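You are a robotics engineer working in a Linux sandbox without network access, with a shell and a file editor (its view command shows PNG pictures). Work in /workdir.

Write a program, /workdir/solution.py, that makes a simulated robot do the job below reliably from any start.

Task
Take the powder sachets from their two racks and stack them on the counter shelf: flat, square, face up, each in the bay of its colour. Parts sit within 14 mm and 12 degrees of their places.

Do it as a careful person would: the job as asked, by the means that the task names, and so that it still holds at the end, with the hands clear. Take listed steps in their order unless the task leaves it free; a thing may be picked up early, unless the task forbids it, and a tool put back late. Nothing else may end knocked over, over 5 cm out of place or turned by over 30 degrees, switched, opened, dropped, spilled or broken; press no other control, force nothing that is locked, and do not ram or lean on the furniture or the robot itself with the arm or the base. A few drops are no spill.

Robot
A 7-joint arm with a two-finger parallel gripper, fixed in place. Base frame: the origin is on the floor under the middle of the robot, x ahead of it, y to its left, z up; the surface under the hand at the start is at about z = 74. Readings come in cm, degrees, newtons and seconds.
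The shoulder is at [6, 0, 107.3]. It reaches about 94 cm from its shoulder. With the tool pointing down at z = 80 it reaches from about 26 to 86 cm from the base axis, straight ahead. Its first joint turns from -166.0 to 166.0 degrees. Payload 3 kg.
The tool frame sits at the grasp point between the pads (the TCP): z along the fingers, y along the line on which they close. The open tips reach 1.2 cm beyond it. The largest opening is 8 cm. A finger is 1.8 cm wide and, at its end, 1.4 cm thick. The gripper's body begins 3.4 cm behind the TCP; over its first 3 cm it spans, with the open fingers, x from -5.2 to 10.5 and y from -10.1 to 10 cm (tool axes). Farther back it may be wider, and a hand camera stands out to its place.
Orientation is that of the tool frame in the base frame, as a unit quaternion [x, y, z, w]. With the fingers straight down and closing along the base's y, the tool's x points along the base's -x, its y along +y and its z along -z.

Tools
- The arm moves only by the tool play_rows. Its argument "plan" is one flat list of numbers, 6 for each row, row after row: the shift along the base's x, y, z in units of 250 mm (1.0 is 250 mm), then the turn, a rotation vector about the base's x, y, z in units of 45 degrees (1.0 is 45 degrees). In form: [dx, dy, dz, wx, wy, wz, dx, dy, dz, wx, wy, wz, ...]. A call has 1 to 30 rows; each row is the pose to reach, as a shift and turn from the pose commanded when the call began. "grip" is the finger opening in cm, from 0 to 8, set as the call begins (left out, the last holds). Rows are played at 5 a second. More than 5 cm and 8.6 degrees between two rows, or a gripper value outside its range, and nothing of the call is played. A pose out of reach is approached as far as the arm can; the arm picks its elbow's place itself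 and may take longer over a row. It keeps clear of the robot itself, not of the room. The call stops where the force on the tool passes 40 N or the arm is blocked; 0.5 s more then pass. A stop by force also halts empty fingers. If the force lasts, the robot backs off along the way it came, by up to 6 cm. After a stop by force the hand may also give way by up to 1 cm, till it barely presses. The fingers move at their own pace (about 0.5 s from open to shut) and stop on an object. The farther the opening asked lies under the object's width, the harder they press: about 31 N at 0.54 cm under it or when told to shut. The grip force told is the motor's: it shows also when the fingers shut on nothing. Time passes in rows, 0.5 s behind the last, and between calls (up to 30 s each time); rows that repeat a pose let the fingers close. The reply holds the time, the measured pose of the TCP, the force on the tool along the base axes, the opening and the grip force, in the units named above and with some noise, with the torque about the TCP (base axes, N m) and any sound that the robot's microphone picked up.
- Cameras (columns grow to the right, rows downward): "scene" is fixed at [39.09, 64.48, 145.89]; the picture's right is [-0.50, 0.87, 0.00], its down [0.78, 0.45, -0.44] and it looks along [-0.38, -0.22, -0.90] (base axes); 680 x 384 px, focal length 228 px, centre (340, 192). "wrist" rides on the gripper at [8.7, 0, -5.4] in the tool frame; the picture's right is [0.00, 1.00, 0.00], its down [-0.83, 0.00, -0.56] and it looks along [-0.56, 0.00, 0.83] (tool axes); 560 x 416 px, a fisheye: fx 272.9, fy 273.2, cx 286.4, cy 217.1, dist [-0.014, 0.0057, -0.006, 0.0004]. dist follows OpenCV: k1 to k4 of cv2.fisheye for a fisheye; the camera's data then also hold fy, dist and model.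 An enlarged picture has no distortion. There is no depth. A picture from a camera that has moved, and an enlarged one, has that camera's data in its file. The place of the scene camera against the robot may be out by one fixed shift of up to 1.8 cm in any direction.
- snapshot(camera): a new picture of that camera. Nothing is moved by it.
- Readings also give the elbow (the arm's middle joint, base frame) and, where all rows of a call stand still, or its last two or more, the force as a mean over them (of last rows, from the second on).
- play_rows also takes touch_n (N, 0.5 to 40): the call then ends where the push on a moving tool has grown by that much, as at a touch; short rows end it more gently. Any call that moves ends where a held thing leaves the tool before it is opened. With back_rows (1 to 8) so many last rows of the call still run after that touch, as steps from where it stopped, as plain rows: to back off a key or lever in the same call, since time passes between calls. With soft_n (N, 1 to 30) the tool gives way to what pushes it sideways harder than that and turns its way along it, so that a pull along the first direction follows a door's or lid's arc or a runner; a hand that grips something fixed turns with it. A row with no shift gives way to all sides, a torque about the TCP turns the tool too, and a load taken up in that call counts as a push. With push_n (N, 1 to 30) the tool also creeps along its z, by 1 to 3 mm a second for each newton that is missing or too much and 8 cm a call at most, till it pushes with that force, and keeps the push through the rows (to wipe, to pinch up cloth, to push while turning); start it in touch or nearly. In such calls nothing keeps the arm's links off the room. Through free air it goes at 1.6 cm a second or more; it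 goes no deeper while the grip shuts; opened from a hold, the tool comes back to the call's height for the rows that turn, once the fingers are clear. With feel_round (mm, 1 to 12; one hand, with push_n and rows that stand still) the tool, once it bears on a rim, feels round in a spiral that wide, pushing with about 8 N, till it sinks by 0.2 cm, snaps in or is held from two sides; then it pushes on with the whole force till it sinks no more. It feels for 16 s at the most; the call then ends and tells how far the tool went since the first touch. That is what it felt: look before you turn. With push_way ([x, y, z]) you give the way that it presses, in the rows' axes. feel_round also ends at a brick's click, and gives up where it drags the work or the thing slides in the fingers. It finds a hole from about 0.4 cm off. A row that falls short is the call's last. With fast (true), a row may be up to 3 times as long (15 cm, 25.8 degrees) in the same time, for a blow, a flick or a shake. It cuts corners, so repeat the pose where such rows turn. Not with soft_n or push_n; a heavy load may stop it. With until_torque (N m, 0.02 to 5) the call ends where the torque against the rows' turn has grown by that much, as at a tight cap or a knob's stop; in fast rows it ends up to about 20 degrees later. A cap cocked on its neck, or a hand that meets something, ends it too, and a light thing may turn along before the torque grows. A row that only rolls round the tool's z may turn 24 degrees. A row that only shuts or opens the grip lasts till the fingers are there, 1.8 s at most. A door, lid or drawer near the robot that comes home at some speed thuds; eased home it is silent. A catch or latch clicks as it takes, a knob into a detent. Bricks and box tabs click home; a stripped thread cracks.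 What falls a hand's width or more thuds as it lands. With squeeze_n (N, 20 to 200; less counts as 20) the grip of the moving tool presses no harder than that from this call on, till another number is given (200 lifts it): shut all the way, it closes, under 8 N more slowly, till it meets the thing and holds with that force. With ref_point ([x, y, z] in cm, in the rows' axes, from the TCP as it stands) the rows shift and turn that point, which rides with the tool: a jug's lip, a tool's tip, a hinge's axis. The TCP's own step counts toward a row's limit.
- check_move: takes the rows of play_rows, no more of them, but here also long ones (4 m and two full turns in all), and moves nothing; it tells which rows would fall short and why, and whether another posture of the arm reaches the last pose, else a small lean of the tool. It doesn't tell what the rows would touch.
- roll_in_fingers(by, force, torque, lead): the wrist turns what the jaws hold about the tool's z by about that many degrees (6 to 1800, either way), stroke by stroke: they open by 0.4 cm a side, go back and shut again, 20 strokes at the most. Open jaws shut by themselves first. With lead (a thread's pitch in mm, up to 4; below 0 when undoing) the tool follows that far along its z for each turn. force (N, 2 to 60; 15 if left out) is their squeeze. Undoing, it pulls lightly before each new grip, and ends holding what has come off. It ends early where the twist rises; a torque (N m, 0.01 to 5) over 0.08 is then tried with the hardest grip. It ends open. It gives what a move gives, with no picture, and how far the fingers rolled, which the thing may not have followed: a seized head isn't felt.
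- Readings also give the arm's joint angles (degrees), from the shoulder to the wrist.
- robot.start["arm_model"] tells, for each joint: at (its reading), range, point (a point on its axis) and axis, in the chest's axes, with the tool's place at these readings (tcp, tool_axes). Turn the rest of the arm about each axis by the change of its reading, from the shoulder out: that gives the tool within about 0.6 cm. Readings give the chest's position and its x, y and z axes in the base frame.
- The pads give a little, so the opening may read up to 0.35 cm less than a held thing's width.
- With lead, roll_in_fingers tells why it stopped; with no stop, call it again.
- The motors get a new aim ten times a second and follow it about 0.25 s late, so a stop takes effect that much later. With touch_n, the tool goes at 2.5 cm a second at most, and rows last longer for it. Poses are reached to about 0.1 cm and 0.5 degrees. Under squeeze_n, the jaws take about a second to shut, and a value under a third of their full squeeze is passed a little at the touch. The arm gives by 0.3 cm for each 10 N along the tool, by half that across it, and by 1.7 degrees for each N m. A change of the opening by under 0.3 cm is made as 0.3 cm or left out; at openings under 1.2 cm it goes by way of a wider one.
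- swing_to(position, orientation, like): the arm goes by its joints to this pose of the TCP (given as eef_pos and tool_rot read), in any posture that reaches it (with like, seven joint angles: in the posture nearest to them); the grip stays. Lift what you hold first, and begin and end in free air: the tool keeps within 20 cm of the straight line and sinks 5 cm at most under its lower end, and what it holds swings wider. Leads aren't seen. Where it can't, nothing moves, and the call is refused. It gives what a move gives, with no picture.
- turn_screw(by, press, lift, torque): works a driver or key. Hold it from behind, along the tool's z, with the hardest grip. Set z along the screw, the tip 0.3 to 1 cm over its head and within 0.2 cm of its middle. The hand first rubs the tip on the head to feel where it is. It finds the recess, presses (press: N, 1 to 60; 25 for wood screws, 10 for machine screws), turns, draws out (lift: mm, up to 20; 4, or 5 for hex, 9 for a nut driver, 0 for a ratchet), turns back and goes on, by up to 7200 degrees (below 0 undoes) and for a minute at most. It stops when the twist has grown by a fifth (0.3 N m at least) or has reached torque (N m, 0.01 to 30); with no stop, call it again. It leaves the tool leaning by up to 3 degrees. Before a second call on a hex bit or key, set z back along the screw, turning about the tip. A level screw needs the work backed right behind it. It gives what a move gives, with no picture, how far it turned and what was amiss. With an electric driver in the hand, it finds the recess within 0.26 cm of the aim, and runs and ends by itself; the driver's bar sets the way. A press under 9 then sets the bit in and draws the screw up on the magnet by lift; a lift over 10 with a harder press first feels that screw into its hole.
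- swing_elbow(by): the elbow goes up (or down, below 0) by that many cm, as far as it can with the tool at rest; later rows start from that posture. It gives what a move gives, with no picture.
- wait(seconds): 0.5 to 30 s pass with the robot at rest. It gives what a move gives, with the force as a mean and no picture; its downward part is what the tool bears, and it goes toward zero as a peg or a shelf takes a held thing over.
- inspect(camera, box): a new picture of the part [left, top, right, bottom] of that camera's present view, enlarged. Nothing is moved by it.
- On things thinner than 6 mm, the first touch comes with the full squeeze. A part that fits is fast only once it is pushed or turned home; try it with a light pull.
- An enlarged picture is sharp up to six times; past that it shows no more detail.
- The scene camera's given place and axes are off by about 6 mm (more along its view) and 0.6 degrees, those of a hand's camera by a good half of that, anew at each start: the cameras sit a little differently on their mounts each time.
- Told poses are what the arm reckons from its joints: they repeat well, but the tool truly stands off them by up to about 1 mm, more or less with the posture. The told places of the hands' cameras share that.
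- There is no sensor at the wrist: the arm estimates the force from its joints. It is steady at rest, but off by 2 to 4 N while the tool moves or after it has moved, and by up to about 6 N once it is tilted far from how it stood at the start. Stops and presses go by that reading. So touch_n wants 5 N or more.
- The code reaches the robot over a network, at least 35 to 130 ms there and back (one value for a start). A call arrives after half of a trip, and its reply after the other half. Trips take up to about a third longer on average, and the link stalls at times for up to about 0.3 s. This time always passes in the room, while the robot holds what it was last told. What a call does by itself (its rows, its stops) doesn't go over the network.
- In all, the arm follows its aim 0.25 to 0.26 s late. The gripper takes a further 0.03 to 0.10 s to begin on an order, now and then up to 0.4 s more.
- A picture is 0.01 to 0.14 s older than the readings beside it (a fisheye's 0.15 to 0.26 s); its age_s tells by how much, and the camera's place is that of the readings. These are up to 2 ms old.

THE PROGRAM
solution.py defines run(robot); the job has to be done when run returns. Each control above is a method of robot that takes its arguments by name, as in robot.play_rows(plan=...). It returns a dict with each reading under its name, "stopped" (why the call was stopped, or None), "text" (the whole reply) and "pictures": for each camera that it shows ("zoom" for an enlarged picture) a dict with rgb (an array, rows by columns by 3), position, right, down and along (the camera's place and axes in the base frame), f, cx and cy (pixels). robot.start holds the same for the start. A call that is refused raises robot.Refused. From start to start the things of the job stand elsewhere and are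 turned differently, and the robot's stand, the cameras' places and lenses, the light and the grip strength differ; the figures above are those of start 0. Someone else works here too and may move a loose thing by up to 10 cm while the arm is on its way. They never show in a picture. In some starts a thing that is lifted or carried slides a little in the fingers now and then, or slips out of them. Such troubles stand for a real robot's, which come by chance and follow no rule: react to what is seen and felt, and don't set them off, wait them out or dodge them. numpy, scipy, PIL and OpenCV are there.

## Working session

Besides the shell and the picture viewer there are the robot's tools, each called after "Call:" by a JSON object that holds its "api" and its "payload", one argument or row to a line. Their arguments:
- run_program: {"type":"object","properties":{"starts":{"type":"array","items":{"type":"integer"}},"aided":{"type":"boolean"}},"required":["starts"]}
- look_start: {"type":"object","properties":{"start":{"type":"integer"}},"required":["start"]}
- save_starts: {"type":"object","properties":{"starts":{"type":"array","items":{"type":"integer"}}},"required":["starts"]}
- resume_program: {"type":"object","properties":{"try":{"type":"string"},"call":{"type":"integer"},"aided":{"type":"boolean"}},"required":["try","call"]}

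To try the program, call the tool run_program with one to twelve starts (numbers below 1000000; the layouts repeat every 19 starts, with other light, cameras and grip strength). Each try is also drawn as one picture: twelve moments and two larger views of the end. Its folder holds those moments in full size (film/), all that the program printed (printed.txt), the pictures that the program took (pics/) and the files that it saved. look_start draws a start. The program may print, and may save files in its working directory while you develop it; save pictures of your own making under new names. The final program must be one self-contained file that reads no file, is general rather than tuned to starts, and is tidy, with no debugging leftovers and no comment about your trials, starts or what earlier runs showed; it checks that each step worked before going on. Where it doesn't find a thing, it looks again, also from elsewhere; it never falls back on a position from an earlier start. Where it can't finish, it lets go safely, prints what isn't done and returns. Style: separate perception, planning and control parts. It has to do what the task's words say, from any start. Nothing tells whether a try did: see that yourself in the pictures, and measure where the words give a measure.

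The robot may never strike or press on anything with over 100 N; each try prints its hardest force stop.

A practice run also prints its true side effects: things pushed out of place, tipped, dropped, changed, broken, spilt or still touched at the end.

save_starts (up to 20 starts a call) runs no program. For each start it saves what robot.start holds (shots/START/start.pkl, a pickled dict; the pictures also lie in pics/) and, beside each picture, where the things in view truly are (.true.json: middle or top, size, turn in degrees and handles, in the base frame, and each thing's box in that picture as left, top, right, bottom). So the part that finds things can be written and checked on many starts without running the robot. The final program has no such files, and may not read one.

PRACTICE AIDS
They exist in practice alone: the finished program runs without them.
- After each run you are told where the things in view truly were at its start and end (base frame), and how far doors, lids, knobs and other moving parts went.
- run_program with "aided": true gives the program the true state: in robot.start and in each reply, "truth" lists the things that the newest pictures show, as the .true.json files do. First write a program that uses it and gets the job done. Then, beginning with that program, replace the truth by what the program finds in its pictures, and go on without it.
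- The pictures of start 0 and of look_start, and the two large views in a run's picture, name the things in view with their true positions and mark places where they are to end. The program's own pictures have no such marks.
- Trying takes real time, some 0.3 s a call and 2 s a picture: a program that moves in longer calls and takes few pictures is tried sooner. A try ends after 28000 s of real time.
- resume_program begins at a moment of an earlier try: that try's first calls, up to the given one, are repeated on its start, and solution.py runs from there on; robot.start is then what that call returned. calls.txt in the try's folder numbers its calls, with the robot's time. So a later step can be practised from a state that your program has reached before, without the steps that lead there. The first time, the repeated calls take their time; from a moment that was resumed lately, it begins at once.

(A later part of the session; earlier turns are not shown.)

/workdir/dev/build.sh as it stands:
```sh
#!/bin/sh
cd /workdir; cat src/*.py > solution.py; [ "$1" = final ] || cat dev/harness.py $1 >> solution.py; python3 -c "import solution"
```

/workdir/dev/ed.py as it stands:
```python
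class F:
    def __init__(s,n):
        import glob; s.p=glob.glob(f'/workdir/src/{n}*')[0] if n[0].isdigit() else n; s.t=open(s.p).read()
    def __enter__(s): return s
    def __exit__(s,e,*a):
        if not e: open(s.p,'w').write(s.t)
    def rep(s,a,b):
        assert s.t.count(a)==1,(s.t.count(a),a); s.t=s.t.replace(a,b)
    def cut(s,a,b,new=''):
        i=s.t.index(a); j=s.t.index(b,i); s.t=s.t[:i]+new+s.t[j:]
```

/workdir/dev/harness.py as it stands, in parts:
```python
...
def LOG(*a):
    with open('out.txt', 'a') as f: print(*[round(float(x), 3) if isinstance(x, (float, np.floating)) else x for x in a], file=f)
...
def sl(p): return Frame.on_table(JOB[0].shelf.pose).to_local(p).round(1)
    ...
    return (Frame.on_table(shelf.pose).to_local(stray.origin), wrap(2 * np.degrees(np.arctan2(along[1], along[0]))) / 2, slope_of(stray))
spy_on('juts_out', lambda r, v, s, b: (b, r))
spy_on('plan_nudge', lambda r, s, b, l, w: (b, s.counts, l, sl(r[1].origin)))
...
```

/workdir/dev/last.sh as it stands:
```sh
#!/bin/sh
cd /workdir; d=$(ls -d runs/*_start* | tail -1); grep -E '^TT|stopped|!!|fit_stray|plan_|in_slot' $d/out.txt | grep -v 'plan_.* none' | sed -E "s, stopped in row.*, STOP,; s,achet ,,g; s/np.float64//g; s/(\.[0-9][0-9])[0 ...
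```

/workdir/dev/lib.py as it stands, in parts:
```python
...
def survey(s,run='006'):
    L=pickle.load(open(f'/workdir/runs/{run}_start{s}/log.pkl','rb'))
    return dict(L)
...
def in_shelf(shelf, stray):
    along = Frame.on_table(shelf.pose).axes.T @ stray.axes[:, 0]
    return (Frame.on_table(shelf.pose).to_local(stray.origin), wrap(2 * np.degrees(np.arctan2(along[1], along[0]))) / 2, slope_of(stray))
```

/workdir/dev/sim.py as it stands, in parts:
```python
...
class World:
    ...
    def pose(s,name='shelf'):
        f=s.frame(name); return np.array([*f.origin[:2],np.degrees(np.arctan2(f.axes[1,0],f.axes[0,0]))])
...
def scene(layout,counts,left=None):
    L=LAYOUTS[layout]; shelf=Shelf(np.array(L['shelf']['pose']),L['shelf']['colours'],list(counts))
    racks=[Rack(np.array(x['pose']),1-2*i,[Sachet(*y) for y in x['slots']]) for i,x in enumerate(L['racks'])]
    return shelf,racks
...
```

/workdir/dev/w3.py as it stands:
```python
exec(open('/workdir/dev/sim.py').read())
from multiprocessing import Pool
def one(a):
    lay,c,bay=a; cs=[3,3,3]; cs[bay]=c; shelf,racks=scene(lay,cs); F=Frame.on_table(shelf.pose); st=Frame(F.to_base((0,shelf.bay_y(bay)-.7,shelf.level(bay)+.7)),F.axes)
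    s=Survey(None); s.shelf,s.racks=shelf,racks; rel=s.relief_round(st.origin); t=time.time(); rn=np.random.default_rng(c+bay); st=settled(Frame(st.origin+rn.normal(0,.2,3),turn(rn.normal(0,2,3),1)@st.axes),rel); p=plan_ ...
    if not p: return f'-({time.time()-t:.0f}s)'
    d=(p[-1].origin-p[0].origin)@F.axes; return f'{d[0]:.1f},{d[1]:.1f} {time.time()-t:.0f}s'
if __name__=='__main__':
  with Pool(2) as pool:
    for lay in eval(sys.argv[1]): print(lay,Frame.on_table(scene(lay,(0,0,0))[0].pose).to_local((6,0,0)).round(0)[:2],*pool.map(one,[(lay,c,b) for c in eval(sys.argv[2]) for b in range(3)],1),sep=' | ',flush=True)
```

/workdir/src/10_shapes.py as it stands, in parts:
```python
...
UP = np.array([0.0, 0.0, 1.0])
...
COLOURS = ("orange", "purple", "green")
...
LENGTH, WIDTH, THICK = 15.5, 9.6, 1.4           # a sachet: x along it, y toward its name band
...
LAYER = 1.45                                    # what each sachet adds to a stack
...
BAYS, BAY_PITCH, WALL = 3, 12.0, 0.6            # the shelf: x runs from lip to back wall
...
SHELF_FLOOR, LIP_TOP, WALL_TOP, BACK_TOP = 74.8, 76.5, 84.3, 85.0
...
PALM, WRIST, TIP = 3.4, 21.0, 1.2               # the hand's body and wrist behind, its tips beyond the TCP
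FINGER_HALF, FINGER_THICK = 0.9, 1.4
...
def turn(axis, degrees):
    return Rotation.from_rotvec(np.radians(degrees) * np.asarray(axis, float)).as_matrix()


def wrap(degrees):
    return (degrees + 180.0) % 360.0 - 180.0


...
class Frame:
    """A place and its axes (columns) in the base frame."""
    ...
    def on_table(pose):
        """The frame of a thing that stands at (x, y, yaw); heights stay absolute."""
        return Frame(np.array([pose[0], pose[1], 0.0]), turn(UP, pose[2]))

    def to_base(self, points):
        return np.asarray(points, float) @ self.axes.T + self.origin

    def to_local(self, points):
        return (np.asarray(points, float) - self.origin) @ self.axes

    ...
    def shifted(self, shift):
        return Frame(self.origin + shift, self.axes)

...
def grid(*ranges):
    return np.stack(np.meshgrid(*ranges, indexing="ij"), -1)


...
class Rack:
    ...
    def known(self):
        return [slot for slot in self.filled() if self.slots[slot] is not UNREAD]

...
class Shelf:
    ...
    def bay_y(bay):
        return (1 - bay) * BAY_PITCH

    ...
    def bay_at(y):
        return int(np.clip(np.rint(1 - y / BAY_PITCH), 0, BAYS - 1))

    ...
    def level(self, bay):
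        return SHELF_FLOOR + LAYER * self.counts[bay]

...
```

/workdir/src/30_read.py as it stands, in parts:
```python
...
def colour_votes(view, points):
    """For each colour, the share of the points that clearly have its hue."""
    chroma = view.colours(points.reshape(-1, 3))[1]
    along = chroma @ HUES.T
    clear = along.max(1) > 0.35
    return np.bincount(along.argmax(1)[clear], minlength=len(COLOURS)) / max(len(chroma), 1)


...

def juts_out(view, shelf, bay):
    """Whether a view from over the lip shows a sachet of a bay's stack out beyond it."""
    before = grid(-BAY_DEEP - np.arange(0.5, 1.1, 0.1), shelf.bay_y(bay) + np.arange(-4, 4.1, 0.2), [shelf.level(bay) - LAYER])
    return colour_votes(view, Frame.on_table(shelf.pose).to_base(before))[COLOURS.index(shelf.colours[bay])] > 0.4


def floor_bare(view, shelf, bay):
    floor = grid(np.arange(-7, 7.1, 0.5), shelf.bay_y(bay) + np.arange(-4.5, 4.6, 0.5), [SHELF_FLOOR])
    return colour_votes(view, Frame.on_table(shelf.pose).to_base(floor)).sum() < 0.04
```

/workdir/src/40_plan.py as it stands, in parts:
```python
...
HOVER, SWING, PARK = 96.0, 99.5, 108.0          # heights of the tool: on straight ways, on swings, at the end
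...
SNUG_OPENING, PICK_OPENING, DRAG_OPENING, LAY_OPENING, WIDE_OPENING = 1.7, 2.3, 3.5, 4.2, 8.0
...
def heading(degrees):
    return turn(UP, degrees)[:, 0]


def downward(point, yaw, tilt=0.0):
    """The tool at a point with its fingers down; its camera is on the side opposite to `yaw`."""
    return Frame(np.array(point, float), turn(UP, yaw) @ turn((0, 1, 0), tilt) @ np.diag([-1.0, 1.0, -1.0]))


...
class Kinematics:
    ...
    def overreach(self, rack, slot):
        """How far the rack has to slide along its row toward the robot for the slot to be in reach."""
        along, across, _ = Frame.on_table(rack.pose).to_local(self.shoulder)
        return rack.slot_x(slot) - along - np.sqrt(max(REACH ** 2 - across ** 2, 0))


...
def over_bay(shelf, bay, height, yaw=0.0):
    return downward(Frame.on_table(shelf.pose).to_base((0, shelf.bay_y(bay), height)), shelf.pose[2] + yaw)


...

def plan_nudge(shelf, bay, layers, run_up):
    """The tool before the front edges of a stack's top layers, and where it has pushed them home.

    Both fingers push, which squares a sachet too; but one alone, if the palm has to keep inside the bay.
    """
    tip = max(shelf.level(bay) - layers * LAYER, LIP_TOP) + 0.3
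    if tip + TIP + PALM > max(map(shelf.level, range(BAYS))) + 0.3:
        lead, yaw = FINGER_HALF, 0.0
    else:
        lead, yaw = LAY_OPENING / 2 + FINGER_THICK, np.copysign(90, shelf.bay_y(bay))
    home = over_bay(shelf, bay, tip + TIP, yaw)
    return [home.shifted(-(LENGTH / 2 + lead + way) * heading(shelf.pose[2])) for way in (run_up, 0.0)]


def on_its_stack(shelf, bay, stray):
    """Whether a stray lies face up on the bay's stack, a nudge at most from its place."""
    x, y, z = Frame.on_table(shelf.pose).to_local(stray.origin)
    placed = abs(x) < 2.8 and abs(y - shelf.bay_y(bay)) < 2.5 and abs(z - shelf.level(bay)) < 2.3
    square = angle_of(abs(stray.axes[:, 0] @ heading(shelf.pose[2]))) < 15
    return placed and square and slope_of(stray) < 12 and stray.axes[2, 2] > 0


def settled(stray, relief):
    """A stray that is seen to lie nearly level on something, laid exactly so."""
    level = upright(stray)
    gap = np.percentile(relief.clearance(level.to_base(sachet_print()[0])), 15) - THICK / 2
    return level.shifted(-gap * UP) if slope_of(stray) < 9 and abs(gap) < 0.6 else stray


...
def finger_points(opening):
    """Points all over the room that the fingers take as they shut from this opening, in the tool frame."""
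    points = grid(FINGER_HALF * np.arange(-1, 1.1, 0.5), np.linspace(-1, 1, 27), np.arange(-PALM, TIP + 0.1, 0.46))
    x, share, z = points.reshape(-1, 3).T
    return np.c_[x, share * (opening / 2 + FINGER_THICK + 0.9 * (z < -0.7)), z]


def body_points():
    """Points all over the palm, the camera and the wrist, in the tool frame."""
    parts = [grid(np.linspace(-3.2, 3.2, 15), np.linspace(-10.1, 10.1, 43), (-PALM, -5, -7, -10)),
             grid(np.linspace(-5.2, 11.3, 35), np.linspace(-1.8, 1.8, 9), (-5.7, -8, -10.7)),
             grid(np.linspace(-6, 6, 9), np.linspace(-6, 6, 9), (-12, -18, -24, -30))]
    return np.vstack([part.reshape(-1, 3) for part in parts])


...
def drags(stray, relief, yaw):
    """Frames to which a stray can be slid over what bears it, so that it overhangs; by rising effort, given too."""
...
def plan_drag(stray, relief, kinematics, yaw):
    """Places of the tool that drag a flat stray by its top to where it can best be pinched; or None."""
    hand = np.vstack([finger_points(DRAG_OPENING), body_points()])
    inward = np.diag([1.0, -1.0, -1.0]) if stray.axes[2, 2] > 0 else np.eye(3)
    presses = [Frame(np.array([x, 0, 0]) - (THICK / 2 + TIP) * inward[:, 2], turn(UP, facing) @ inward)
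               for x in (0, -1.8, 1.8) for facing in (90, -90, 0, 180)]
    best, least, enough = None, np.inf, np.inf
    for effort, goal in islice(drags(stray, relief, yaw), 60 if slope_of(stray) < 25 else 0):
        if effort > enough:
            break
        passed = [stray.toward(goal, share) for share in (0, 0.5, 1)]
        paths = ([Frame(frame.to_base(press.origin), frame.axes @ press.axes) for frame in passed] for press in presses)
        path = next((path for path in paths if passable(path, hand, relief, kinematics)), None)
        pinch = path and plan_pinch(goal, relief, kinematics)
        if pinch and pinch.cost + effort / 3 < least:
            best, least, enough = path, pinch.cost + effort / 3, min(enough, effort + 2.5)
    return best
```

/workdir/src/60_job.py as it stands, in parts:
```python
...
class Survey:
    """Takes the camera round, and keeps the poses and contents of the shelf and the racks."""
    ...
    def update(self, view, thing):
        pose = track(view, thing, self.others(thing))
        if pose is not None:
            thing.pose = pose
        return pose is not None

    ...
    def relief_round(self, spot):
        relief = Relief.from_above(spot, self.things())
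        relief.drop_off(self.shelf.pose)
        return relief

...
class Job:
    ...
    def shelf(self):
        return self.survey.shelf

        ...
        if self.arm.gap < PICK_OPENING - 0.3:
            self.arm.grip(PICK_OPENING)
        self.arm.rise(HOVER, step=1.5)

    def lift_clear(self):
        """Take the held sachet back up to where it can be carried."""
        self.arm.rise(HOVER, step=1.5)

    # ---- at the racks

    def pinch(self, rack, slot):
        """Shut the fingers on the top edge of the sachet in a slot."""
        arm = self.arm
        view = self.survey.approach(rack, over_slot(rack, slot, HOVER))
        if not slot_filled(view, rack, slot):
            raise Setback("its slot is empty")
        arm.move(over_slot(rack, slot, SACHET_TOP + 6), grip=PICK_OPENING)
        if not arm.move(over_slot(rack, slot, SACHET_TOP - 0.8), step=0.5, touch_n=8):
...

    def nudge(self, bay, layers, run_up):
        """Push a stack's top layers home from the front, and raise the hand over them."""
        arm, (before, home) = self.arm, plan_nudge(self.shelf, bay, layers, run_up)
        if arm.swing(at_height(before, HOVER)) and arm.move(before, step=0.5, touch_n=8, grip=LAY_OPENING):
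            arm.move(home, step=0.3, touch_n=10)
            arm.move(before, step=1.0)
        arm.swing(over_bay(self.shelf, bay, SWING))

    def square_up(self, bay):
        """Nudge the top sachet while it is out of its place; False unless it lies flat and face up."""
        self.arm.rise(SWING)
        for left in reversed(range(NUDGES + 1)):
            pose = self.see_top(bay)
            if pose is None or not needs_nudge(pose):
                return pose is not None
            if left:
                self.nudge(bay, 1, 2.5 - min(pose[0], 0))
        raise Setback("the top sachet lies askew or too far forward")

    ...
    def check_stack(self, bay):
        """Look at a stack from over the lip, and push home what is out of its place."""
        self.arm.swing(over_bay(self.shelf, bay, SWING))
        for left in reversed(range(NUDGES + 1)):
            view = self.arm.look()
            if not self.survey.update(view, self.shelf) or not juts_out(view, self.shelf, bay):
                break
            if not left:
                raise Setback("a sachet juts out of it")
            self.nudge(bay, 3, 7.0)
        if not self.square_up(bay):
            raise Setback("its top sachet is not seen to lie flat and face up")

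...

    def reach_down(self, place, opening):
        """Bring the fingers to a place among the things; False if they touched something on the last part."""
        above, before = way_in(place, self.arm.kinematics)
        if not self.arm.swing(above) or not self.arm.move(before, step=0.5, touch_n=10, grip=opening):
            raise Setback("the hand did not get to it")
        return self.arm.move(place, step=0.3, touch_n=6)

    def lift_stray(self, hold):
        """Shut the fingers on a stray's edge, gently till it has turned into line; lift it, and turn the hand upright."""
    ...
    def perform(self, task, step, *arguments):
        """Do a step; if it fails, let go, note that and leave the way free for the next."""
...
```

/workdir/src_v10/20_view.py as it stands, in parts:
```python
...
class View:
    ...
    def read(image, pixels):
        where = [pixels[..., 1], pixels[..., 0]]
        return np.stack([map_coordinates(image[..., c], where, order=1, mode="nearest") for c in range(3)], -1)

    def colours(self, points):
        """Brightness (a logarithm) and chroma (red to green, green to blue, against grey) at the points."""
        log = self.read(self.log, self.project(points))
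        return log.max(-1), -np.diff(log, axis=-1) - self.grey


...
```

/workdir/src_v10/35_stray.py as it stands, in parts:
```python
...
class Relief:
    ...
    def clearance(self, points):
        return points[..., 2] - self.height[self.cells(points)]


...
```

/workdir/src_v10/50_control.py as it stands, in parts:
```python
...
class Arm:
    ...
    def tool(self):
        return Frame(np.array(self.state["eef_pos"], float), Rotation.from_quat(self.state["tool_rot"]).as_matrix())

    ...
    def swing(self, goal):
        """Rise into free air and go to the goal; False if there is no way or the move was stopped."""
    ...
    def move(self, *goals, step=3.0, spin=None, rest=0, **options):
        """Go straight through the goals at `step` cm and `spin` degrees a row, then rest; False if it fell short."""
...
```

```bash
cd /workdir && export OMP_NUM_THREADS=1 OPENBLAS_NUM_THREADS=1; cat > /tmp/t.py <<'EOF'
exec(open('/workdir/dev/sim.py').read())
lay,c,bay=4,2,1; cs=[3,3,3]; cs[bay]=c; shelf,racks=scene(lay,cs); F=Frame.on_table(shelf.pose); st=Frame(F.to_base((0,shelf.bay_y(bay)-.7,shelf.level(bay)+.7)),F.axes)
s=Survey(None); s.shelf,s.racks=shelf,racks; rel=s.relief_round(st.origin); rn=np.random.default_rng(c+bay); st=settled(Frame(st.origin+rn.normal(0,.2,3),turn(rn.normal(0,2,3),1)@st.axes),rel)
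print(in_shelf(shelf,st))
G=list(islice(drags(st,rel,shelf.pose[2]),60)); print(len(G))
hand = np.vstack([finger_points(DRAG_OPENING), body_points()])
for e,g in G[:6]: print(e,in_shelf(shelf,g))
inward = np.diag([1.0, -1.0, -1.0])
for x in (0,-1.8,1.8):
  for facing in (90,-90,0,180):
    press=Frame(np.array([x, 0, 0]) - (THICK / 2 + TIP) * inward[:, 2], turn(UP, facing) @ inward)
    p=Frame(st.to_base(press.origin), st.axes @ press.axes); cl=rel.clearance(p.to_base(hand)); print(x,facing,cl.min().round(2),F.to_local(p.to_base(hand[cl.argmin()])))
EOF
python3 /tmp/t.py
```

```text
(array([ 0.41, -1.21, 78.36]), np.float64(-0.43121741239963285), np.float64(8.537736462515939e-07))
10
1.5 (array([ 1.91, -1.21, 78.36]), np.float64(-0.43121741239963285), np.float64(8.537736462515939e-07))
1.5 (array([-1.09, -1.21, 78.36]), np.float64(-0.43121741239963285), np.float64(8.537736462515939e-07))
3.0 (array([-2.59, -1.21, 78.36]), np.float64(-0.43121741239963285), np.float64(8.537736462515939e-07))
4.5 (array([-2.36, -0.06, 78.36]), np.float64(11.568782587600367), np.float64(1.2074182697257333e-06))
4.5 (array([-3.75,  0.51, 78.36]), np.float64(-0.43121741239963285), np.float64(8.537736462515939e-07))
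4.5 (array([-4.09, -1.21, 78.36]), np.float64(-0.43121741239963285), np.float64(8.537736462515939e-07))
0 90 -1.3 [ 8.61  1.93 83.66]
0 -90 -1.3 [ 8.61  1.93 83.66]
0 0 -0.6 [ 1.83  5.99 83.66]
0 180 -0.6 [ 1.83  5.99 83.66]
-1.8 90 -1.3 [ 8.73  1.93 83.66]
-1.8 -90 -1.3 [ 8.73  1.93 83.66]
-1.8 0 -0.6 [ 1.86  5.99 83.66]
-1.8 180 -0.6 [ 1.86  5.99 83.66]
1.8 90 -1.3 [ 8.96  1.92 83.66]
1.8 -90 -1.3 [ 8.96  1.92 83.66]
1.8 0 -0.6 [ 1.8   5.99 83.66]
1.8 180 -0.6 [ 1.8   5.99 83.66]
```

```bash
cd /workdir && export OMP_NUM_THREADS=1 OPENBLAS_NUM_THREADS=1; sed -i 's/for x in (0, -1.8, 1.8) for facing/for x in (0, -1.8, 1.8, -2.5, 2.5) for facing/' src/40_plan.py; timeout 500 python3 dev/w3.py "[4]" "(2,)" 2>&1; cat dev/mkres.py; cat dev/y11.py; grep -n -E "RES|==" runs/064_start*/out.txt | cut -c1-150 | grep -v "== transfer" | head -50
```

```text
4 | [-46.  -4.] | -4.1,2.1 17s | -5.5,2.8 18s | -6.0,-0.4 15s
# usage: mkres.py RUN_startS CALL body.py  -> builds solution.py that restores the survey state as of that call
exec(open('/workdir/dev/lib.py').read())
import subprocess
run,call,body=sys.argv[1],int(sys.argv[2]),sys.argv[3]
D=load(f'/workdir/runs/{run}/log.pkl'); r=D[max(n for n in D if n<=call)]
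s=int(run.split('start')[1]); import os
st=pickle.load(open(f'/workdir/shots/{s if os.path.exists(f"/workdir/shots/{s}") else s%19}/start.pkl','rb'))
nxt=D[min([n for n in D if n>call] or [max(D)])]
L=lambda x:np.asarray(x).tolist()
txt=f'''
MODEL = {dict(arm_model=st['arm_model'], **{'chest position':st['chest position']})!r}
def restore(robot):
    robot.start = dict(robot.start, **MODEL); robot.n = {call}
    job = Job(robot); job.arm.mount = np.array({L(r['mount'])})
    job.survey.shelf = Shelf(np.array({L(r['shelf']['pose'])}), {r['shelf']['colours']}, {nxt['shelf']['counts']})
    job.survey.racks = [Rack(np.array(p), 1 - 2 * i, [y and Sachet(*y) for y in sl_]) for i, (p, sl_) in enumerate({[(L(x['pose']),x['slots']) for x in nxt['racks']]})]
    return job
def T(job, tag='', cam='scene'):
    o = job.arm.robot.r.snapshot(camera=cam); F = Frame.on_table(job.shelf.pose); out = []
    job.arm.robot.n += 1
    cv2.imwrite(f't{{job.arm.robot.n}}.png', np.asarray(o['pictures'][cam]['rgb'], np.uint8)[:, :, ::-1])
    for t in o.get('truth', []):
        c = F.to_local(t['centre'])
        if (c[0] < -10 or c[2] > 81 or 5 < t.get("tilt", 0) < 85) and 'rack' not in t['name'] and ('sachet' in t['name'] or 'shelf' in t['name']): out.append(f"{{t['name'][-5:]}} {{c.round(2)}} y{{wrap(t['yaw']-job.shelf.pose[2]-90):.0f}} t{{t.get('tilt')}} {{t.get('foot_top_z')}}")
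    LOG('TT', tag, sl(job.arm.tool.origin), 'F', (np.array(job.arm.state['force']) @ F.axes).round(1), ' | '.join(out))
def run(robot):
    experiment(restore(Spy(robot)))
'''
open('/tmp/res_head.py','w').write(txt+open(body).read())
subprocess.run(['/workdir/dev/build.sh','/tmp/res_head.py'])
class Job(Job):
    def lift_stray(s, hold):
        T(s, 'raised'); r = super().lift_stray(hold); T(s, 'lifted'); return r
    def drag(s, path):
        super().drag(path); T(s, 'dragged')
    def tip_over(s, laying):
        T(s, 'stood'); super().tip_over(laying); T(s, 'tipped')
def experiment(job):
    job.perform('d', job.make_good, job.shelf.colours.index(COLOUR)); T(job, f'{job.setbacks}')
runs/064_start12/out.txt:139:RES ('A',) under 2 55S d 1.2 o 0.0 open 7.4 got 0.4 x 0.3 gap 1.07
runs/064_start12/out.txt:158:RES laid True [ 0.8 -0.1  0. ]
runs/064_start12/out.txt:411:RES ('C', 0.8, 1) under 2 55S d 1.2 o 0.0 open 7.4 MISS
runs/064_start12/out.txt:435:RES ('C', 0.8, 1) under 2 55S d 1.2 o 1.8 open 7.4 MISS
runs/064_start12/out.txt:460:RES ('C', 0.8, 1) under 2 55S d 1.2 o -0.9 open 7.4 MISS
runs/064_start2/out.txt:227:RES ('C', 1.2, 0) under 2 62S d 1.2 o 0.0 open 8.0 MISS
runs/064_start2/out.txt:237:RES ('C', 1.2, 0) met
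runs/064_start2/out.txt:249:RES ('C', 1.2, 0) under 2 62S d 1.2 o 3.6 open 8.0 MISS
runs/064_start2/out.txt:271:RES ('C', 1.2, 0) under 2 62S d 1.2 o -1.8 open 8.0 MISS
runs/064_start2/out.txt:399:RES ('C', 0.8, 1) under 2 62L d 1.2 o -6.6 open 8.0 MISS
runs/064_start5/out.txt:159:RES ('A',) under 2 55S d 1.2 o 0.0 open 7.4 got 1.0 x 0.4 gap 1.18
runs/064_start5/out.txt:178:RES laid True [ 0.49 -0.21 -1.5 ]
runs/064_start5/out.txt:291:RES ('C', 1.2, 0) under 2 62S d 1.2 o 1.8 open 7.0 MISS
runs/064_start5/out.txt:318:RES ('C', 1.2, 0) under 2 62S d 1.2 o 0.0 open 8.0 MISS
runs/064_start5/out.txt:340:RES ('C', 1.2, 0) under 2 62S d 1.2 o 1.8 open 8.0 MISS
runs/064_start5/out.txt:353:RES ('C', 1.2, 0) under 2 62S d 1.2 o 1.8 open 8.0 MISS
runs/064_start5/out.txt:472:RES ('C', 0.8, 1) under 2 62S d 1.2 o 1.8 open 8.0 MISS
runs/064_start5/out.txt:505:RES ('C', 0.8, 1) under 2 62S d 1.2 o 0.0 open 8.0 MISS
runs/064_start9/out.txt:156:RES ('A',) under 2 55S d 1.2 o 0.0 open 7.4 got 1.0 x 0.3 gap 1.21
runs/064_start9/out.txt:175:RES laid True [ 0.31  0.29 -1.5 ]
runs/064_start9/out.txt:299:RES ('C', 1.2, 0) under 2 62S d 1.2 o 0.0 open 8.0 got 0.2 x 0.0 gap 1.06
runs/064_start9/out.txt:318:RES laid True [0.3 0.5 0. ]
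runs/064_start9/out.txt:451:RES ('C', 2.0, 0) under 3 62S d 1.2 o -3.6 open 8.0 got 1.4 x -0.1 gap 1.23
runs/064_start9/out.txt:471:RES laid True [ -0.18   0.7  178.5 ]
runs/064_start9/out.txt:519:RES ('C', 1.2, 1) under 4 55L d 1.2 o -6.6 open 7.4 got 4.5 x -0.7 gap 1.17
runs/064_start9/out.txt:547:RES laid True [ 0.11 -0.4   1.5 ]
runs/064_start9/out.txt:596:RES ('A',) under 5 62S d 1.2 o 0.0 open 8.0 got 1.4 x -0.0 gap 1.25
runs/064_start9/out.txt:614:RES laid True [ 0.11  0.2  -1.5 ]
runs/064_start9/out.txt:676:RES ('C', 1.2, 0) under 3 0L d 2.0 o 3.3 open 4.0 got -10.3 x -0.7 gap 1.25
runs/064_start9/out.txt:691:RES laid True [-0.08 -0.7   1.5 ]
runs/064_start9/out.txt:737:RES ('C', 0.8, 1) under 4 45S d 1.2 o 3.6 open 6.4 got 1.2 x 0.0 gap 1.25
runs/064_start9/out.txt:765:RES laid True [ 0.22  0.89 -1.5 ]
runs/064_start9/out.txt:817:RES ('C', 2.0, 0) under 5 45S d 1.2 o -2.7 open 6.4 got 1.4 x -0.1 gap 1.25
runs/064_start9/out.txt:836:RES laid True [  0.3  -0.4 180. ]
```

```bash
cd /workdir && sed -n 385,410p runs/064_start12/out.txt | cut -c1-190
```

```text
plan_drag [-1.8 -0.9 80.3] [-4.6  0.7 80.3]
   #279 swing 599.6 [44.91, 8.21, 99.52] F [-0.4, 0.4, 0.8] g 4.21 0.0 q [10, -20, 2, 152, 1, 48, 101] 
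   #280 play_ 605.6 [44.86, 8.19, 86.21] F [-0.5, -0.2, 0.1] g 3.51 0.1 q [9, 0, 3, 157, 0, 23, 102] 
   #281 play_ 609.6 [44.93, 8.23, 81.31] F [0.7, -1.4, 0.7] g 3.51 0.1 q [9, 10, 2, 156, -1, 14, 103] 
   #282 play_ 613.1 [44.91, 8.19, 80.25] F [0.7, -0.8, 2.5] g 3.51 0.1 q [9, 12, 2, 156, -2, 12, 103] stopped in row 14: the force on the tool changed by as much as was ask
   #283 play_ 616.1 [42.17, 9.64, 80.11] F [0.8, -4.8, 5.0] g 3.51 0.0 q [15, 10, 0, 160, 0, 10, 117] 
   #284 play_ 618.9 [42.11, 9.67, 95.81] F [0.5, -0.3, 0.0] g 3.51 0.1 q [15, -20, 0, 159, 0, 41, 117] 
   #285 swing 622.2 [46.68, 9.09, 101.51] F [0.3, -2.2, 0.0] g 3.51 0.0 q [13, -18, 0, 147, 0, 51, 13] 
plan_pinch none
plan_pinch Hold(face=np.float64(-1.0), span=15.5, depth=1.2, offset=np.float64(0.0), doubt=1.0) 7.428 8.735 z [ 0.57 -0.09 -0.82] [-9.7  1.7 78.4]
plan_drag [-2.9  0.1 80.3] [-4.1  0.9 80.3]
   #287 swing 627.3 [43.9, 9.18, 99.53] F [0.1, -0.8, 1.2] g 3.51 0.1 q [12, -22, 2, 153, 1, 48, 112] 
   #288 play_ 633.3 [43.86, 9.18, 86.27] F [0.3, -1.4, -0.3] g 3.51 0.0 q [10, -1, 3, 158, 0, 23, 112] 
   #289 play_ 637.3 [43.88, 9.12, 81.28] F [0.7, -2.4, 0.0] g 3.51 0.0 q [11, 9, 2, 157, -2, 14, 114] 
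   #290 play_ 640.9 [43.91, 9.15, 80.26] F [0.7, -0.8, 2.0] g 3.51 0.1 q [18, 11, -3, 157, 3, 12, 110] stopped in row 15: the force on the tool changed by as much as was ask
   #291 play_ 642.9 [42.64, 9.9, 80.11] F [0.8, -2.5, 5.9] g 3.54 0.3 q [19, 10, -3, 159, 3, 11, 112] 
   #292 play_ 645.7 [42.65, 9.92, 95.87] F [-0.7, 0.1, -1.2] g 3.51 0.1 q [18, -19, -3, 158, -1, 42, 115] 
   #293 swing 648.9 [46.73, 9.05, 101.47] F [0.1, -0.7, 0.5] g 3.51 0.0 q [13, -18, 0, 147, 0, 51, 13] 
plan_pinch Hold(face=np.float64(-1.0), span=15.5, depth=1.2, offset=np.float64(0.0), doubt=1.0) 7.428 8.735 z [ 0.57 -0.05 -0.82] [-9.2  1.2 78.6]
   #295 swing 651.8 [44.75, 14.2, 99.51] F [-1.3, -1.3, -1.4] g 3.51 0.0 q [-5, -27, 25, 168, -33, 6, -32] 
   #296 play_ 659.0 [37.17, 11.51, 86.88] F [-0.1, -1.4, 1.2] g 7.41 0.1 q [8, -10, 9, 165, -129, 14, 58] 
   #297 play_ 661.7 [34.68, 10.56, 82.6] F [-0.8, -1.2, -0.6] g 7.41 0.1 q [11, -3, 9, 167, -140, 22, 73] 
   #298 play_ 665.7 [37.54, 10.31, 78.63] F [-0.8, -2.5, 0.3] g 7.41 0.1 q [10, 10, 9, 160, -147, 27, 78] 
   #299 play_ 669.3 [40.46, 10.0, 88.48] F [-2.2, -0.8, -0.7] g 0.0 12.9 q [11, -11, 10, 168, -143, 32, 75] 
   #300 play_ 675.7 [49.93, 12.75, 102.75] F [-1.1, -1.0, 0.7] g 0.0 13.0 q [-2, -20, 14, 153, -113, 11, 37] 
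   #301 play_ 677.1 [49.93, 12.74, 102.75] F [-1.0, -1.1, 0.6] g 0.0 12.9 q [-2, -20, 13, 153, -113, 11, 38] 
```

```bash
cd /workdir && grep -n "== transfer" runs/064_start12/out.txt | head -8; cat > /tmp/b.py <<'EOF'
def S(job, bay, tag):
    job.arm.swing(downward(Frame.on_table(job.shelf.pose).to_base((-14, job.shelf.bay_y(bay), 97)), job.shelf.pose[2], -10))
    o = job.arm.robot.r.snapshot(camera='wrist'); job.arm.robot.n += 1; F = Frame.on_table(job.shelf.pose)
    LOG('TT', tag, [(F.to_local(t['centre']).round(1).tolist(), round(wrap(2*(t['yaw']-job.shelf.pose[2]-90))/2), t['tilt']) for t in o['truth'] if 'sachet' in t['name'] and 'rack' not in t['name'] and abs(F.to_local(t['centre'])[1] - job.shelf.bay_y(bay)) < 5])
def experiment(job):
    bay = job.shelf.bay_at(sl(job.arm.tool.origin)[1]); job.shelf.counts[bay] += 1; S(job, bay, 'first')
    rack, slot = next((r, k) for r in job.survey.racks for k in r.known() if r.slots[k].colour == job.shelf.colours[bay] and job.arm.kinematics.overreach(r, k) < 0)
    job.perform('t', job.transfer, rack, slot, bay); S(job, bay, 'laid')
    job.shelf.counts[(bay + 1) % 3] = 6
    job.perform('c', job.check_stack, bay); S(job, bay, f'{job.setbacks}')
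EOF
python3 dev/mkres.py 064_start12 293 /tmp/b.py
```

```text
38:== transfer the left rack 6 0 [0, 0, 0] drawn 0.0
64:== transfer the left rack 4 0 [1, 0, 0] drawn 0.0
90:== transfer the left rack 0 0 [2, 0, 0] drawn 0.0
159:== transfer the right rack 6 2 [3, 0, 0] drawn 0.0
185:== transfer the right rack 4 2 [3, 0, 1] drawn 0.0
211:== transfer the right rack 0 2 [3, 0, 2] drawn 0.0
301:== transfer the left rack 8 1 [3, 0, 2] drawn 0.0
327:== transfer the left rack 3 1 [3, 1, 2] drawn 0.0
```

Call:
{"api": "resume_program", "payload": {
  "try": "064_start12",
  "call": 293,
  "aided": true
}}

```text
start 12: the program ran to its end; ended at 688 s after 31 calls; force stops 0; side effects: none; picture: runs/065_start12/film.png
truly, at the start (base frame, cm): washing powder sachet middle [33.6, 45.4, 79.3], turned 0.0 degrees; washing powder sachet middle [37.0, 44.6, 79.3], turned 0.0 degrees; washing powder sachet middle [40.4, 43.8, 79.3], turned 0.0 degrees; washing powder sachet middle [43.9, 43.1, 79.3], turned 0.0 degrees; washing powder sachet middle [47.3, 42.3, 79.3], turned 0.0 degrees; washing powder sachet middle [50.7, 41.5, 79.3], turned 0.0 degrees; washing powder sachet middle [54.1, 40.7, 79.3], turned 0.0 degrees; washing powder sachet middle [57.5, 39.9, 79.3], turned 0.0 degrees; washing powder sachet middle [60.9, 39.1, 79.3], turned 0.0 degrees; washing powder sachet middle [33.8, -23.3, 79.3], turned -90.0 degrees; washing powder sachet middle [37.3, -23.4, 79.3], turned -90.0 degrees; washing powder sachet middle [40.8, -23.5, 79.3], turned -90.0 degrees; washing powder sachet middle [44.3, -23.7, 79.3], turned -90.0 degrees; washing powder sachet middle [47.8, -23.8, 79.3], turned -90.0 degrees; washing powder sachet middle [51.3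, -23.9, 79.3], turned -90.0 degrees; washing powder sachet middle [54.8, -24.0, 79.3], turned -90.0 degrees
truly, at the end (base frame, cm): washing powder sachet middle [47.5, 20.9, 78.4], turned -91.0 degrees; washing powder sachet middle [43.1, 9.8, 78.4], turned -90.0 degrees; washing powder sachet middle [40.4, 43.8, 79.3], turned -88.0 degrees; washing powder sachet middle [46.2, 8.5, 77.0], turned -90.0 degrees; washing powder sachet middle [46.5, 20.3, 77.0], turned -91.0 degrees; washing powder sachet middle [50.7, 41.5, 79.3], turned -88.0 degrees; washing powder sachet middle [57.5, 39.9, 79.3], turned -88.0 degrees; washing powder sachet middle [40.6, -3.9, 78.4], turned -87.0 degrees; washing powder sachet middle [37.3, -23.4, 79.3], turned 146.0 degrees; washing powder sachet middle [46.9, 8.3, 79.9], turned -90.0 degrees; washing powder sachet middle [44.3, -23.7, 79.3], turned 146.0 degrees; washing powder sachet middle [46.6, -3.6, 77.0], turned -90.0 degrees; washing powder sachet middle [51.3, -23.9, 79.3], turned 146.0 degrees; washing powder sachet middle [47.0, -3.4, 75.5], turned -90.0 degrees; washing powder sachet middle [58.3, -24.2, 79.3], turned 146.0 degrees; washing powder sachet middle [61.8, -24.3, 79.3], turned 146.0 degrees
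```

```bash
cd /workdir && dev/last.sh 260; grep -E "juts|match_band" $(ls -d runs/*_start* | tail -1)/out.txt
```

```text
TT first [([-3.6, 0.4, 78.4], -5, 0), ([-0.6, -0.7, 77.0], 0, 0), ([0.0, -0.7, 75.5], 0, 0)]
TT laid [([-3.6, 0.7, 78.4], 0, 0), ([-0.5, -0.6, 77.0], 0, 0), ([0.1, -0.6, 75.5], 0, 0), ([0.2, -0.8, 79.9], 0, 0)]
plan_nudge 1 [3, 4, 6] 3 [-11.3 0. 78. ]
plan_nudge 1 [3, 4, 6] 3 [-11.2 0. 78. ]
!! SETBACK a sjuts out of it
TT {'c': Setback('a sjuts out of it')} [([-3.6, 0.7, 78.4], 0, 0), ([-0.5, -0.6, 77.0], 0, 0), ([0.1, -0.6, 75.5], 0, 0), ([0.2, -0.8, 79.9], 0, 0)]
match_band 1 4 79.15 0.817 [ 0.3 -0.6  0. ]
match_band 1 4 82.05 0.636 [ 0.3 -0.8  0. ]
juts_out 1 True
juts_out 1 True
juts_out 1 True
!! SETBACK a sachet juts out of it
TT {'c': Setback('a sachet juts out of it')} [([-3.6, 0.7, 78.4], 0, 0), ([-0.5, -0.6, 77.0], 0, 0), ([0.1, -0.6, 75.5], 0, 0), ([0.2, -0.8, 79.9], 0, 0)]
```

```bash
cd /workdir && tail -22 runs/065_start12/out.txt | cut -c1-220
```

```text
   #313 pic
      T owder sachet [46.9, 8.3, 79.9] -90.0 0 [79.1, 80.6]
best_fit the shelf 0.649 [46.72  9.08 -0.11] [0.02 0.01 0.07]
match_band 1 4 79.15 0.817 [ 0.3 -0.6  0. ]
match_band 1 4 82.05 0.636 [ 0.3 -0.8  0. ]
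TT laid [([-3.6, 0.7, 78.4], 0, 0), ([-0.5, -0.6, 77.0], 0, 0), ([0.1, -0.6, 75.5], 0, 0), ([0.2, -0.8, 79.9], 0, 0)]
   #315 swing 682.9 [46.69, 9.08, 99.53] F [1.5, -0.5, 0.2] g 4.16 0.0 q [12, -16, 1, 149, 0, 48, 13] 
   #317 pic
best_fit the shelf 0.649 [46.72  9.08 -0.09] [0.   0.   0.02]
juts_out 1 True
plan_nudge 1 [3, 4, 6] 3 [-11.3   0.   78. ]
   #318 swing 684.9 [46.69, 9.08, 99.52] F [1.5, -0.5, 0.2] g 4.16 0.0 q [12, -16, 1, 149, 0, 48, 12] 
   #320 pic
best_fit the shelf 0.649 [46.73  9.08 -0.1 ] [ 0.01 -0.   -0.01]
juts_out 1 True
plan_nudge 1 [3, 4, 6] 3 [-11.2   0.   78. ]
   #321 swing 686.9 [46.69, 9.08, 99.52] F [1.5, -0.5, 0.2] g 4.16 0.1 q [12, -16, 1, 149, 0, 48, 13] 
   #323 pic
best_fit the shelf 0.647 [46.72  9.08 -0.1 ] [-0.01 -0.    0.  ]
juts_out 1 True
!! SETBACK a sachet juts out of it
TT {'c': Setback('a sachet juts out of it')} [([-3.6, 0.7, 78.4], 0, 0), ([-0.5, -0.6, 77.0], 0, 0), ([0.1, -0.6, 75.5], 0, 0), ([0.2, -0.8, 79.9], 0, 0)]
```

```bash
cd /workdir && cat > /tmp/e.py <<'EOF'
exec(open('dev/ed.py').read())
with F('30') as f:
    f.cut('def juts_out(','def floor_bare(','''def read_jut(view, shelf, bay):
    """How far a sachet juts out of a bay's stack, as seen from over the lip; 0 if none is beyond the lip."""
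    def reaches(way):
        line = grid([-LENGTH / 2 - way], shelf.bay_y(bay) + np.arange(-4, 4.1, 0.2), [shelf.level(bay) - LAYER])
        return colour_votes(view, Frame.on_table(shelf.pose).to_base(line))[COLOURS.index(shelf.colours[bay])] > 0.4

    return max(takewhile(reaches, np.arange(1.5, 6.1, 0.5)), default=0.0)


''')
with F('40') as f:
    f.rep('def plan_nudge(shelf, bay, layers, run_up):','def plan_nudge(shelf, bay, layers, jut):')
    f.rep('for way in (run_up, 0.0)]','for way in (jut + 2.0, 0.0)]')
with F('60') as f:
    f.cut('    def nudge(','    def square_up(','''    def nudge(self, bay, layers, jut):
        """Push a stack's top layers home from the front, and raise the hand over them."""
        before, home = plan_nudge(self.shelf, bay, layers, jut)
        if self.reach_down(before, LAY_OPENING):
            self.arm.move(home, step=0.3, touch_n=10)
            self.arm.move(before, step=1.0)
        self.arm.swing(over_bay(self.shelf, bay, SWING))

''')
    f.rep('self.nudge(bay, 1, 2.5 - min(pose[0], 0))','self.nudge(bay, 1, 0.5 - min(pose[0], 0))')
    f.rep('''            if not self.survey.update(view, self.shelf) or not juts_out(view, self.shelf, bay):
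                break
''','''            jut = self.survey.update(view, self.shelf) and read_jut(view, self.shelf, bay)
            if not jut:
                break
''')
    f.rep('self.nudge(bay, 3, 7.0)','self.nudge(bay, 3, jut)')
    i=f.t.index('    def reach_down('); j=f.t.index('    def lift_stray('); blk=f.t[i:j]; f.t=f.t[:i]+f.t[j:]
    f.rep('    # ---- at the racks\n', blk+'    # ---- at the racks\n')
with F('dev/harness.py') as f:
    f.rep("'juts_out'","'read_jut'")
EOF
python3 /tmp/e.py; python3 dev/mkres.py 064_start12 293 /tmp/b.py
```

```text
(no output)
```

Call:
{"api": "resume_program", "payload": {
  "try": "064_start12",
  "call": 293,
  "aided": true
}}

```text
start 12: the program ran to its end; ended at 695 s after 29 calls; force stops 0; side effects: none; picture: runs/066_start12/film.png
truly, at the start (base frame, cm): washing powder sachet middle [33.6, 45.4, 79.3], turned 0.0 degrees; washing powder sachet middle [37.0, 44.6, 79.3], turned 0.0 degrees; washing powder sachet middle [40.4, 43.8, 79.3], turned 0.0 degrees; washing powder sachet middle [43.9, 43.1, 79.3], turned 0.0 degrees; washing powder sachet middle [47.3, 42.3, 79.3], turned 0.0 degrees; washing powder sachet middle [50.7, 41.5, 79.3], turned 0.0 degrees; washing powder sachet middle [54.1, 40.7, 79.3], turned 0.0 degrees; washing powder sachet middle [57.5, 39.9, 79.3], turned 0.0 degrees; washing powder sachet middle [60.9, 39.1, 79.3], turned 0.0 degrees; washing powder sachet middle [33.8, -23.3, 79.3], turned -90.0 degrees; washing powder sachet middle [37.3, -23.4, 79.3], turned -90.0 degrees; washing powder sachet middle [40.8, -23.5, 79.3], turned -90.0 degrees; washing powder sachet middle [44.3, -23.7, 79.3], turned -90.0 degrees; washing powder sachet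 middle [47.8, -23.8, 79.3], turned -90.0 degrees; washing powder sachet middle [51.3, -23.9, 79.3], turned -90.0 degrees; washing powder sachet middle [54.8, -24.0, 79.3], turned -90.0 degrees
truly, at the end (base frame, cm): washing powder sachet middle [47.5, 20.9, 78.4], turned -91.0 degrees; washing powder sachet middle [43.1, 9.8, 78.4], turned -90.0 degrees; washing powder sachet middle [40.4, 43.8, 79.3], turned -88.0 degrees; washing powder sachet middle [46.2, 8.5, 77.0], turned -90.0 degrees; washing powder sachet middle [46.5, 20.3, 77.0], turned -91.0 degrees; washing powder sachet middle [50.7, 41.5, 79.3], turned -88.0 degrees; washing powder sachet middle [57.5, 39.9, 79.3], turned -88.0 degrees; washing powder sachet middle [46.8, 8.5, 75.5], turned -90.0 degrees; washing powder sachet middle [40.6, -3.9, 78.4], turned -87.0 degrees; washing powder sachet middle [47.0, 8.4, 79.9], turned -90.0 degrees; washing powder sachet middle [44.3, -23.7, 79.3], turned 137.0 degrees; washing powder sachet middle [46.6, -3.6, 77.0], turned -90.0 degrees; washing powder sachet middle [51.3, -23.9, 79.3], turned 137.0 degrees; washing powder sachet middle [47.0, -3.4, 75.5], turned -90.0 degrees; washing powder sachet middle [58.3, -24.2, 79.3], turned 137.0 degrees; washing powder sachet middle [61.8, -24.3, 79.3], turned 137.0 degrees
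```

```bash
cd /workdir && tail -32 $(ls -d runs/*_start* | tail -1)/out.txt | cut -c1-200
```

```text
   #300 play_ 659.0 [40.89, -23.37, 82.11] F [1.8, -1.9, 0.4] g 1.72 0.0 q [-32, 10, -2, 152, 2, 18, 57] 
   #301 play_ 660.6 [40.88, -23.37, 82.12] F [1.2, -1.4, 0.1] g 1.25 26.0 q [-32, 10, -2, 152, 2, 18, 57] 
   #302 pic
   #303 play_ 663.2 [40.87, -23.28, 94.32] F [-0.8, -1.3, -1.5] g 1.25 26.2 q [-31, -10, -3, 151, 0, 39, 59] 
   #304 play_ 666.4 [46.78, 7.35, 95.91] F [-1.6, -0.2, 0.0] g 1.25 25.9 q [-10, -12, 26, 149, -14, 47, 25] 
   #305 pic
      H [-0.22 -0.08  2.84] 74 9.8
best_fit the shelf 0.62 [46.69  9.08 -0.18] [-0.08 -0.07 -0.03]
   #306 play_ 668.0 [46.64, 7.14, 90.12] F [-2.1, -0.4, 0.1] g 1.25 26.3 q [-13, -3, 26, 151, -24, 38, 33] 
   #307 play_ 671.2 [46.69, 6.69, 87.23] F [-0.5, -0.5, -2.0] g 1.25 25.8 q [-13, 2, 26, 150, -29, 36, 37] 
stood 0.581
   #308 play_ 672.8 [46.7, 6.69, 87.24] F [0.0, -0.1, 0.7] g 2.26 0.1 q [-13, 2, 26, 150, -29, 36, 37] 
   #309 play_ 674.8 [46.65, 8.17, 87.18] F [-0.6, -1.8, -0.7] g 2.26 0.0 q [-14, 0, 26, 154, 0, 25, 12] 
   #310 play_ 677.4 [46.78, 10.47, 84.94] F [-0.2, -1.9, -0.4] g 4.16 0.0 q [-12, 6, 26, 152, -7, 23, 20] 
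   #311 play_ 679.0 [46.71, 10.5, 99.53] F [-0.6, -0.1, -0.5] g 4.16 0.0 q [-10, -17, 24, 148, 9, 48, 8] 
   #313 pic
      T owder sachet [47.0, 8.4, 79.9] -90.0 0 [79.1, 80.6]
best_fit the shelf 0.639 [46.72  9.06 -0.09] [ 0.03 -0.02  0.1 ]
match_band 1 4 79.15 0.812 [ 0.3 -0.5  0. ]
match_band 1 4 82.05 0.66 [ 0.3 -0.7  0. ]
TT laid [([-3.6, 0.7, 78.4], 0, 0), ([-0.5, -0.6, 77.0], 0, 0), ([0.3, -0.7, 79.9], 0, 0)]
   #315 swing 682.9 [46.66, 9.12, 99.49] F [0.5, -0.6, 0.1] g 4.16 0.0 q [12, -17, 1, 149, 0, 47, 13] 
   #317 pic
best_fit the shelf 0.642 [46.69  9.07 -0.17] [-0.03  0.01 -0.09]
read_jut 1 3.5
plan_nudge 1 [3, 4, 6] 3 [-11.2  -0.   78. ]
   #318 swing 686.7 [34.92, 11.04, 99.51] F [0.2, -0.6, 0.3] g 4.16 0.0 q [22, -39, -1, 166, -1, 52, -69] 
   #319 play_ 692.2 [31.76, 9.78, 88.82] F [-0.2, 0.5, 1.2] g 4.16 0.1 q [66, -43, -63, 174, -58, 47, -31]  out of reach, approached as far as the arm can: row 24 (row 24: the arm would meet the robot
   #320 play_ 693.0 [31.77, 9.78, 88.82] F [-0.3, 0.6, 1.2] g 4.16 0.0 q [66, -43, -63, 174, -58, 47, -31]  out of reach, approached as far as the arm can: row 1 (row 1: the arm would meet the robot's
!! SETBACK the hand did not get to it
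   #321 play_ 694.8 [34.89, 11.01, 96.0] F [-0.3, -2.2, -0.3] g 4.16 0.0 q [68, -51, -54, 166, -46, 60, -35] 
TT {'c': Setback('the hand did not get to it')} [([-3.6, 0.7, 78.4], 0, 0), ([-0.5, -0.6, 77.0], 0, 0), ([0.1, -0.6, 75.5], 0, 0), ([0.3, -0.7, 79.9], 0, 0)]
```

```bash
cd /workdir && cat > /tmp/e.py <<'EOF'
exec(open('dev/ed.py').read())
with F('40') as f:
    f.cut('def plan_nudge(','def on_its_stack(','''def plan_nudge(shelf, bay, layers, jut):
    """The opening, the tool before the front edges of a stack's top layers, and where it has pushed them home.

    Spread fingers square a sachet too; they are shut and turned if the palm has to keep inside the bay.
    """
    tip = max(shelf.level(bay) - layers * LAYER, LIP_TOP) + 0.3
    if tip + TIP + PALM > max(map(shelf.level, range(BAYS))) + 0.3:
        opening, lead, yaw = LAY_OPENING, FINGER_HALF, 0.0
    else:
        opening, lead, yaw = 0.0, FINGER_THICK, np.copysign(90, shelf.bay_y(bay))
    forward = heading(shelf.pose[2])
    home = over_bay(shelf, bay, tip + TIP, yaw).shifted(-(LENGTH / 2 + lead) * forward)
    return opening, home.shifted(-(jut + 1.5) * forward), home


''')
with F('60') as f:
    f.rep('''        before, home = plan_nudge(self.shelf, bay, layers, jut)
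        if self.reach_down(before, LAY_OPENING):''','''        opening, before, home = plan_nudge(self.shelf, bay, layers, jut)
        if self.reach_down(before, opening):''')
    f.rep('self.nudge(bay, 1, 0.5 - min(pose[0], 0))','self.nudge(bay, 1, 1.0 - min(pose[0], 0))')
EOF
python3 /tmp/e.py; python3 dev/mkres.py 064_start12 293 /tmp/b.py
```

```text
(no output)
```

Call:
{"api": "resume_program", "payload": {
  "try": "064_start12",
  "call": 293,
  "aided": true
}}

```text
start 12: the program ran to its end; ended at 721 s after 42 calls; force stops 0; side effects: none; picture: runs/067_start12/film.png
truly, at the start (base frame, cm): washing powder sachet middle [33.6, 45.4, 79.3], turned 0.0 degrees; washing powder sachet middle [37.0, 44.6, 79.3], turned 0.0 degrees; washing powder sachet middle [40.4, 43.8, 79.3], turned 0.0 degrees; washing powder sachet middle [43.9, 43.1, 79.3], turned 0.0 degrees; washing powder sachet middle [47.3, 42.3, 79.3], turned 0.0 degrees; washing powder sachet middle [50.7, 41.5, 79.3], turned 0.0 degrees; washing powder sachet middle [54.1, 40.7, 79.3], turned 0.0 degrees; washing powder sachet middle [57.5, 39.9, 79.3], turned 0.0 degrees; washing powder sachet middle [60.9, 39.1, 79.3], turned 0.0 degrees; washing powder sachet middle [33.8, -23.3, 79.3], turned -90.0 degrees; washing powder sachet middle [37.3, -23.4, 79.3], turned -90.0 degrees; washing powder sachet middle [40.8, -23.5, 79.3], turned -90.0 degrees; washing powder sachet middle [44.3, -23.7, 79.3], turned -90.0 degrees; washing powder sachet middle [47.8, -23.8, 79.3], turned -90.0 degrees; washing powder sachet middle [51.3, -23.9, 79.3], turned -90.0 degrees; washing powder sachet middle [54.8, -24.0, 79.3], turned -90.0 degrees
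truly, at the end (base frame, cm): washing powder sachet middle [47.5, 20.9, 78.4], turned -91.0 degrees; washing powder sachet middle [43.1, 9.8, 78.4], turned -90.0 degrees; washing powder sachet middle [40.4, 43.8, 79.3], turned -88.0 degrees; washing powder sachet middle [46.2, 8.5, 77.0], turned -90.0 degrees; washing powder sachet middle [46.5, 20.3, 77.0], turned -91.0 degrees; washing powder sachet middle [50.7, 41.5, 79.3], turned -88.0 degrees; washing powder sachet middle [57.5, 39.9, 79.3], turned -88.0 degrees; washing powder sachet middle [40.6, -3.9, 78.4], turned -87.0 degrees; washing powder sachet middle [37.3, -23.4, 79.3], turned 161.0 degrees; washing powder sachet middle [47.0, 8.4, 79.9], turned -90.0 degrees; washing powder sachet middle [44.3, -23.7, 79.3], turned 161.0 degrees; washing powder sachet middle [46.6, -3.6, 77.0], turned -90.0 degrees; washing powder sachet middle [51.3, -23.9, 79.3], turned 161.0 degrees; washing powder sachet middle [47.0, -3.4, 75.5], turned -90.0 degrees; washing powder sachet middle [58.3, -24.2, 79.3], turned 161.0 degrees; washing powder sachet middle [61.8, -24.3, 79.3], turned 161.0 degrees
```

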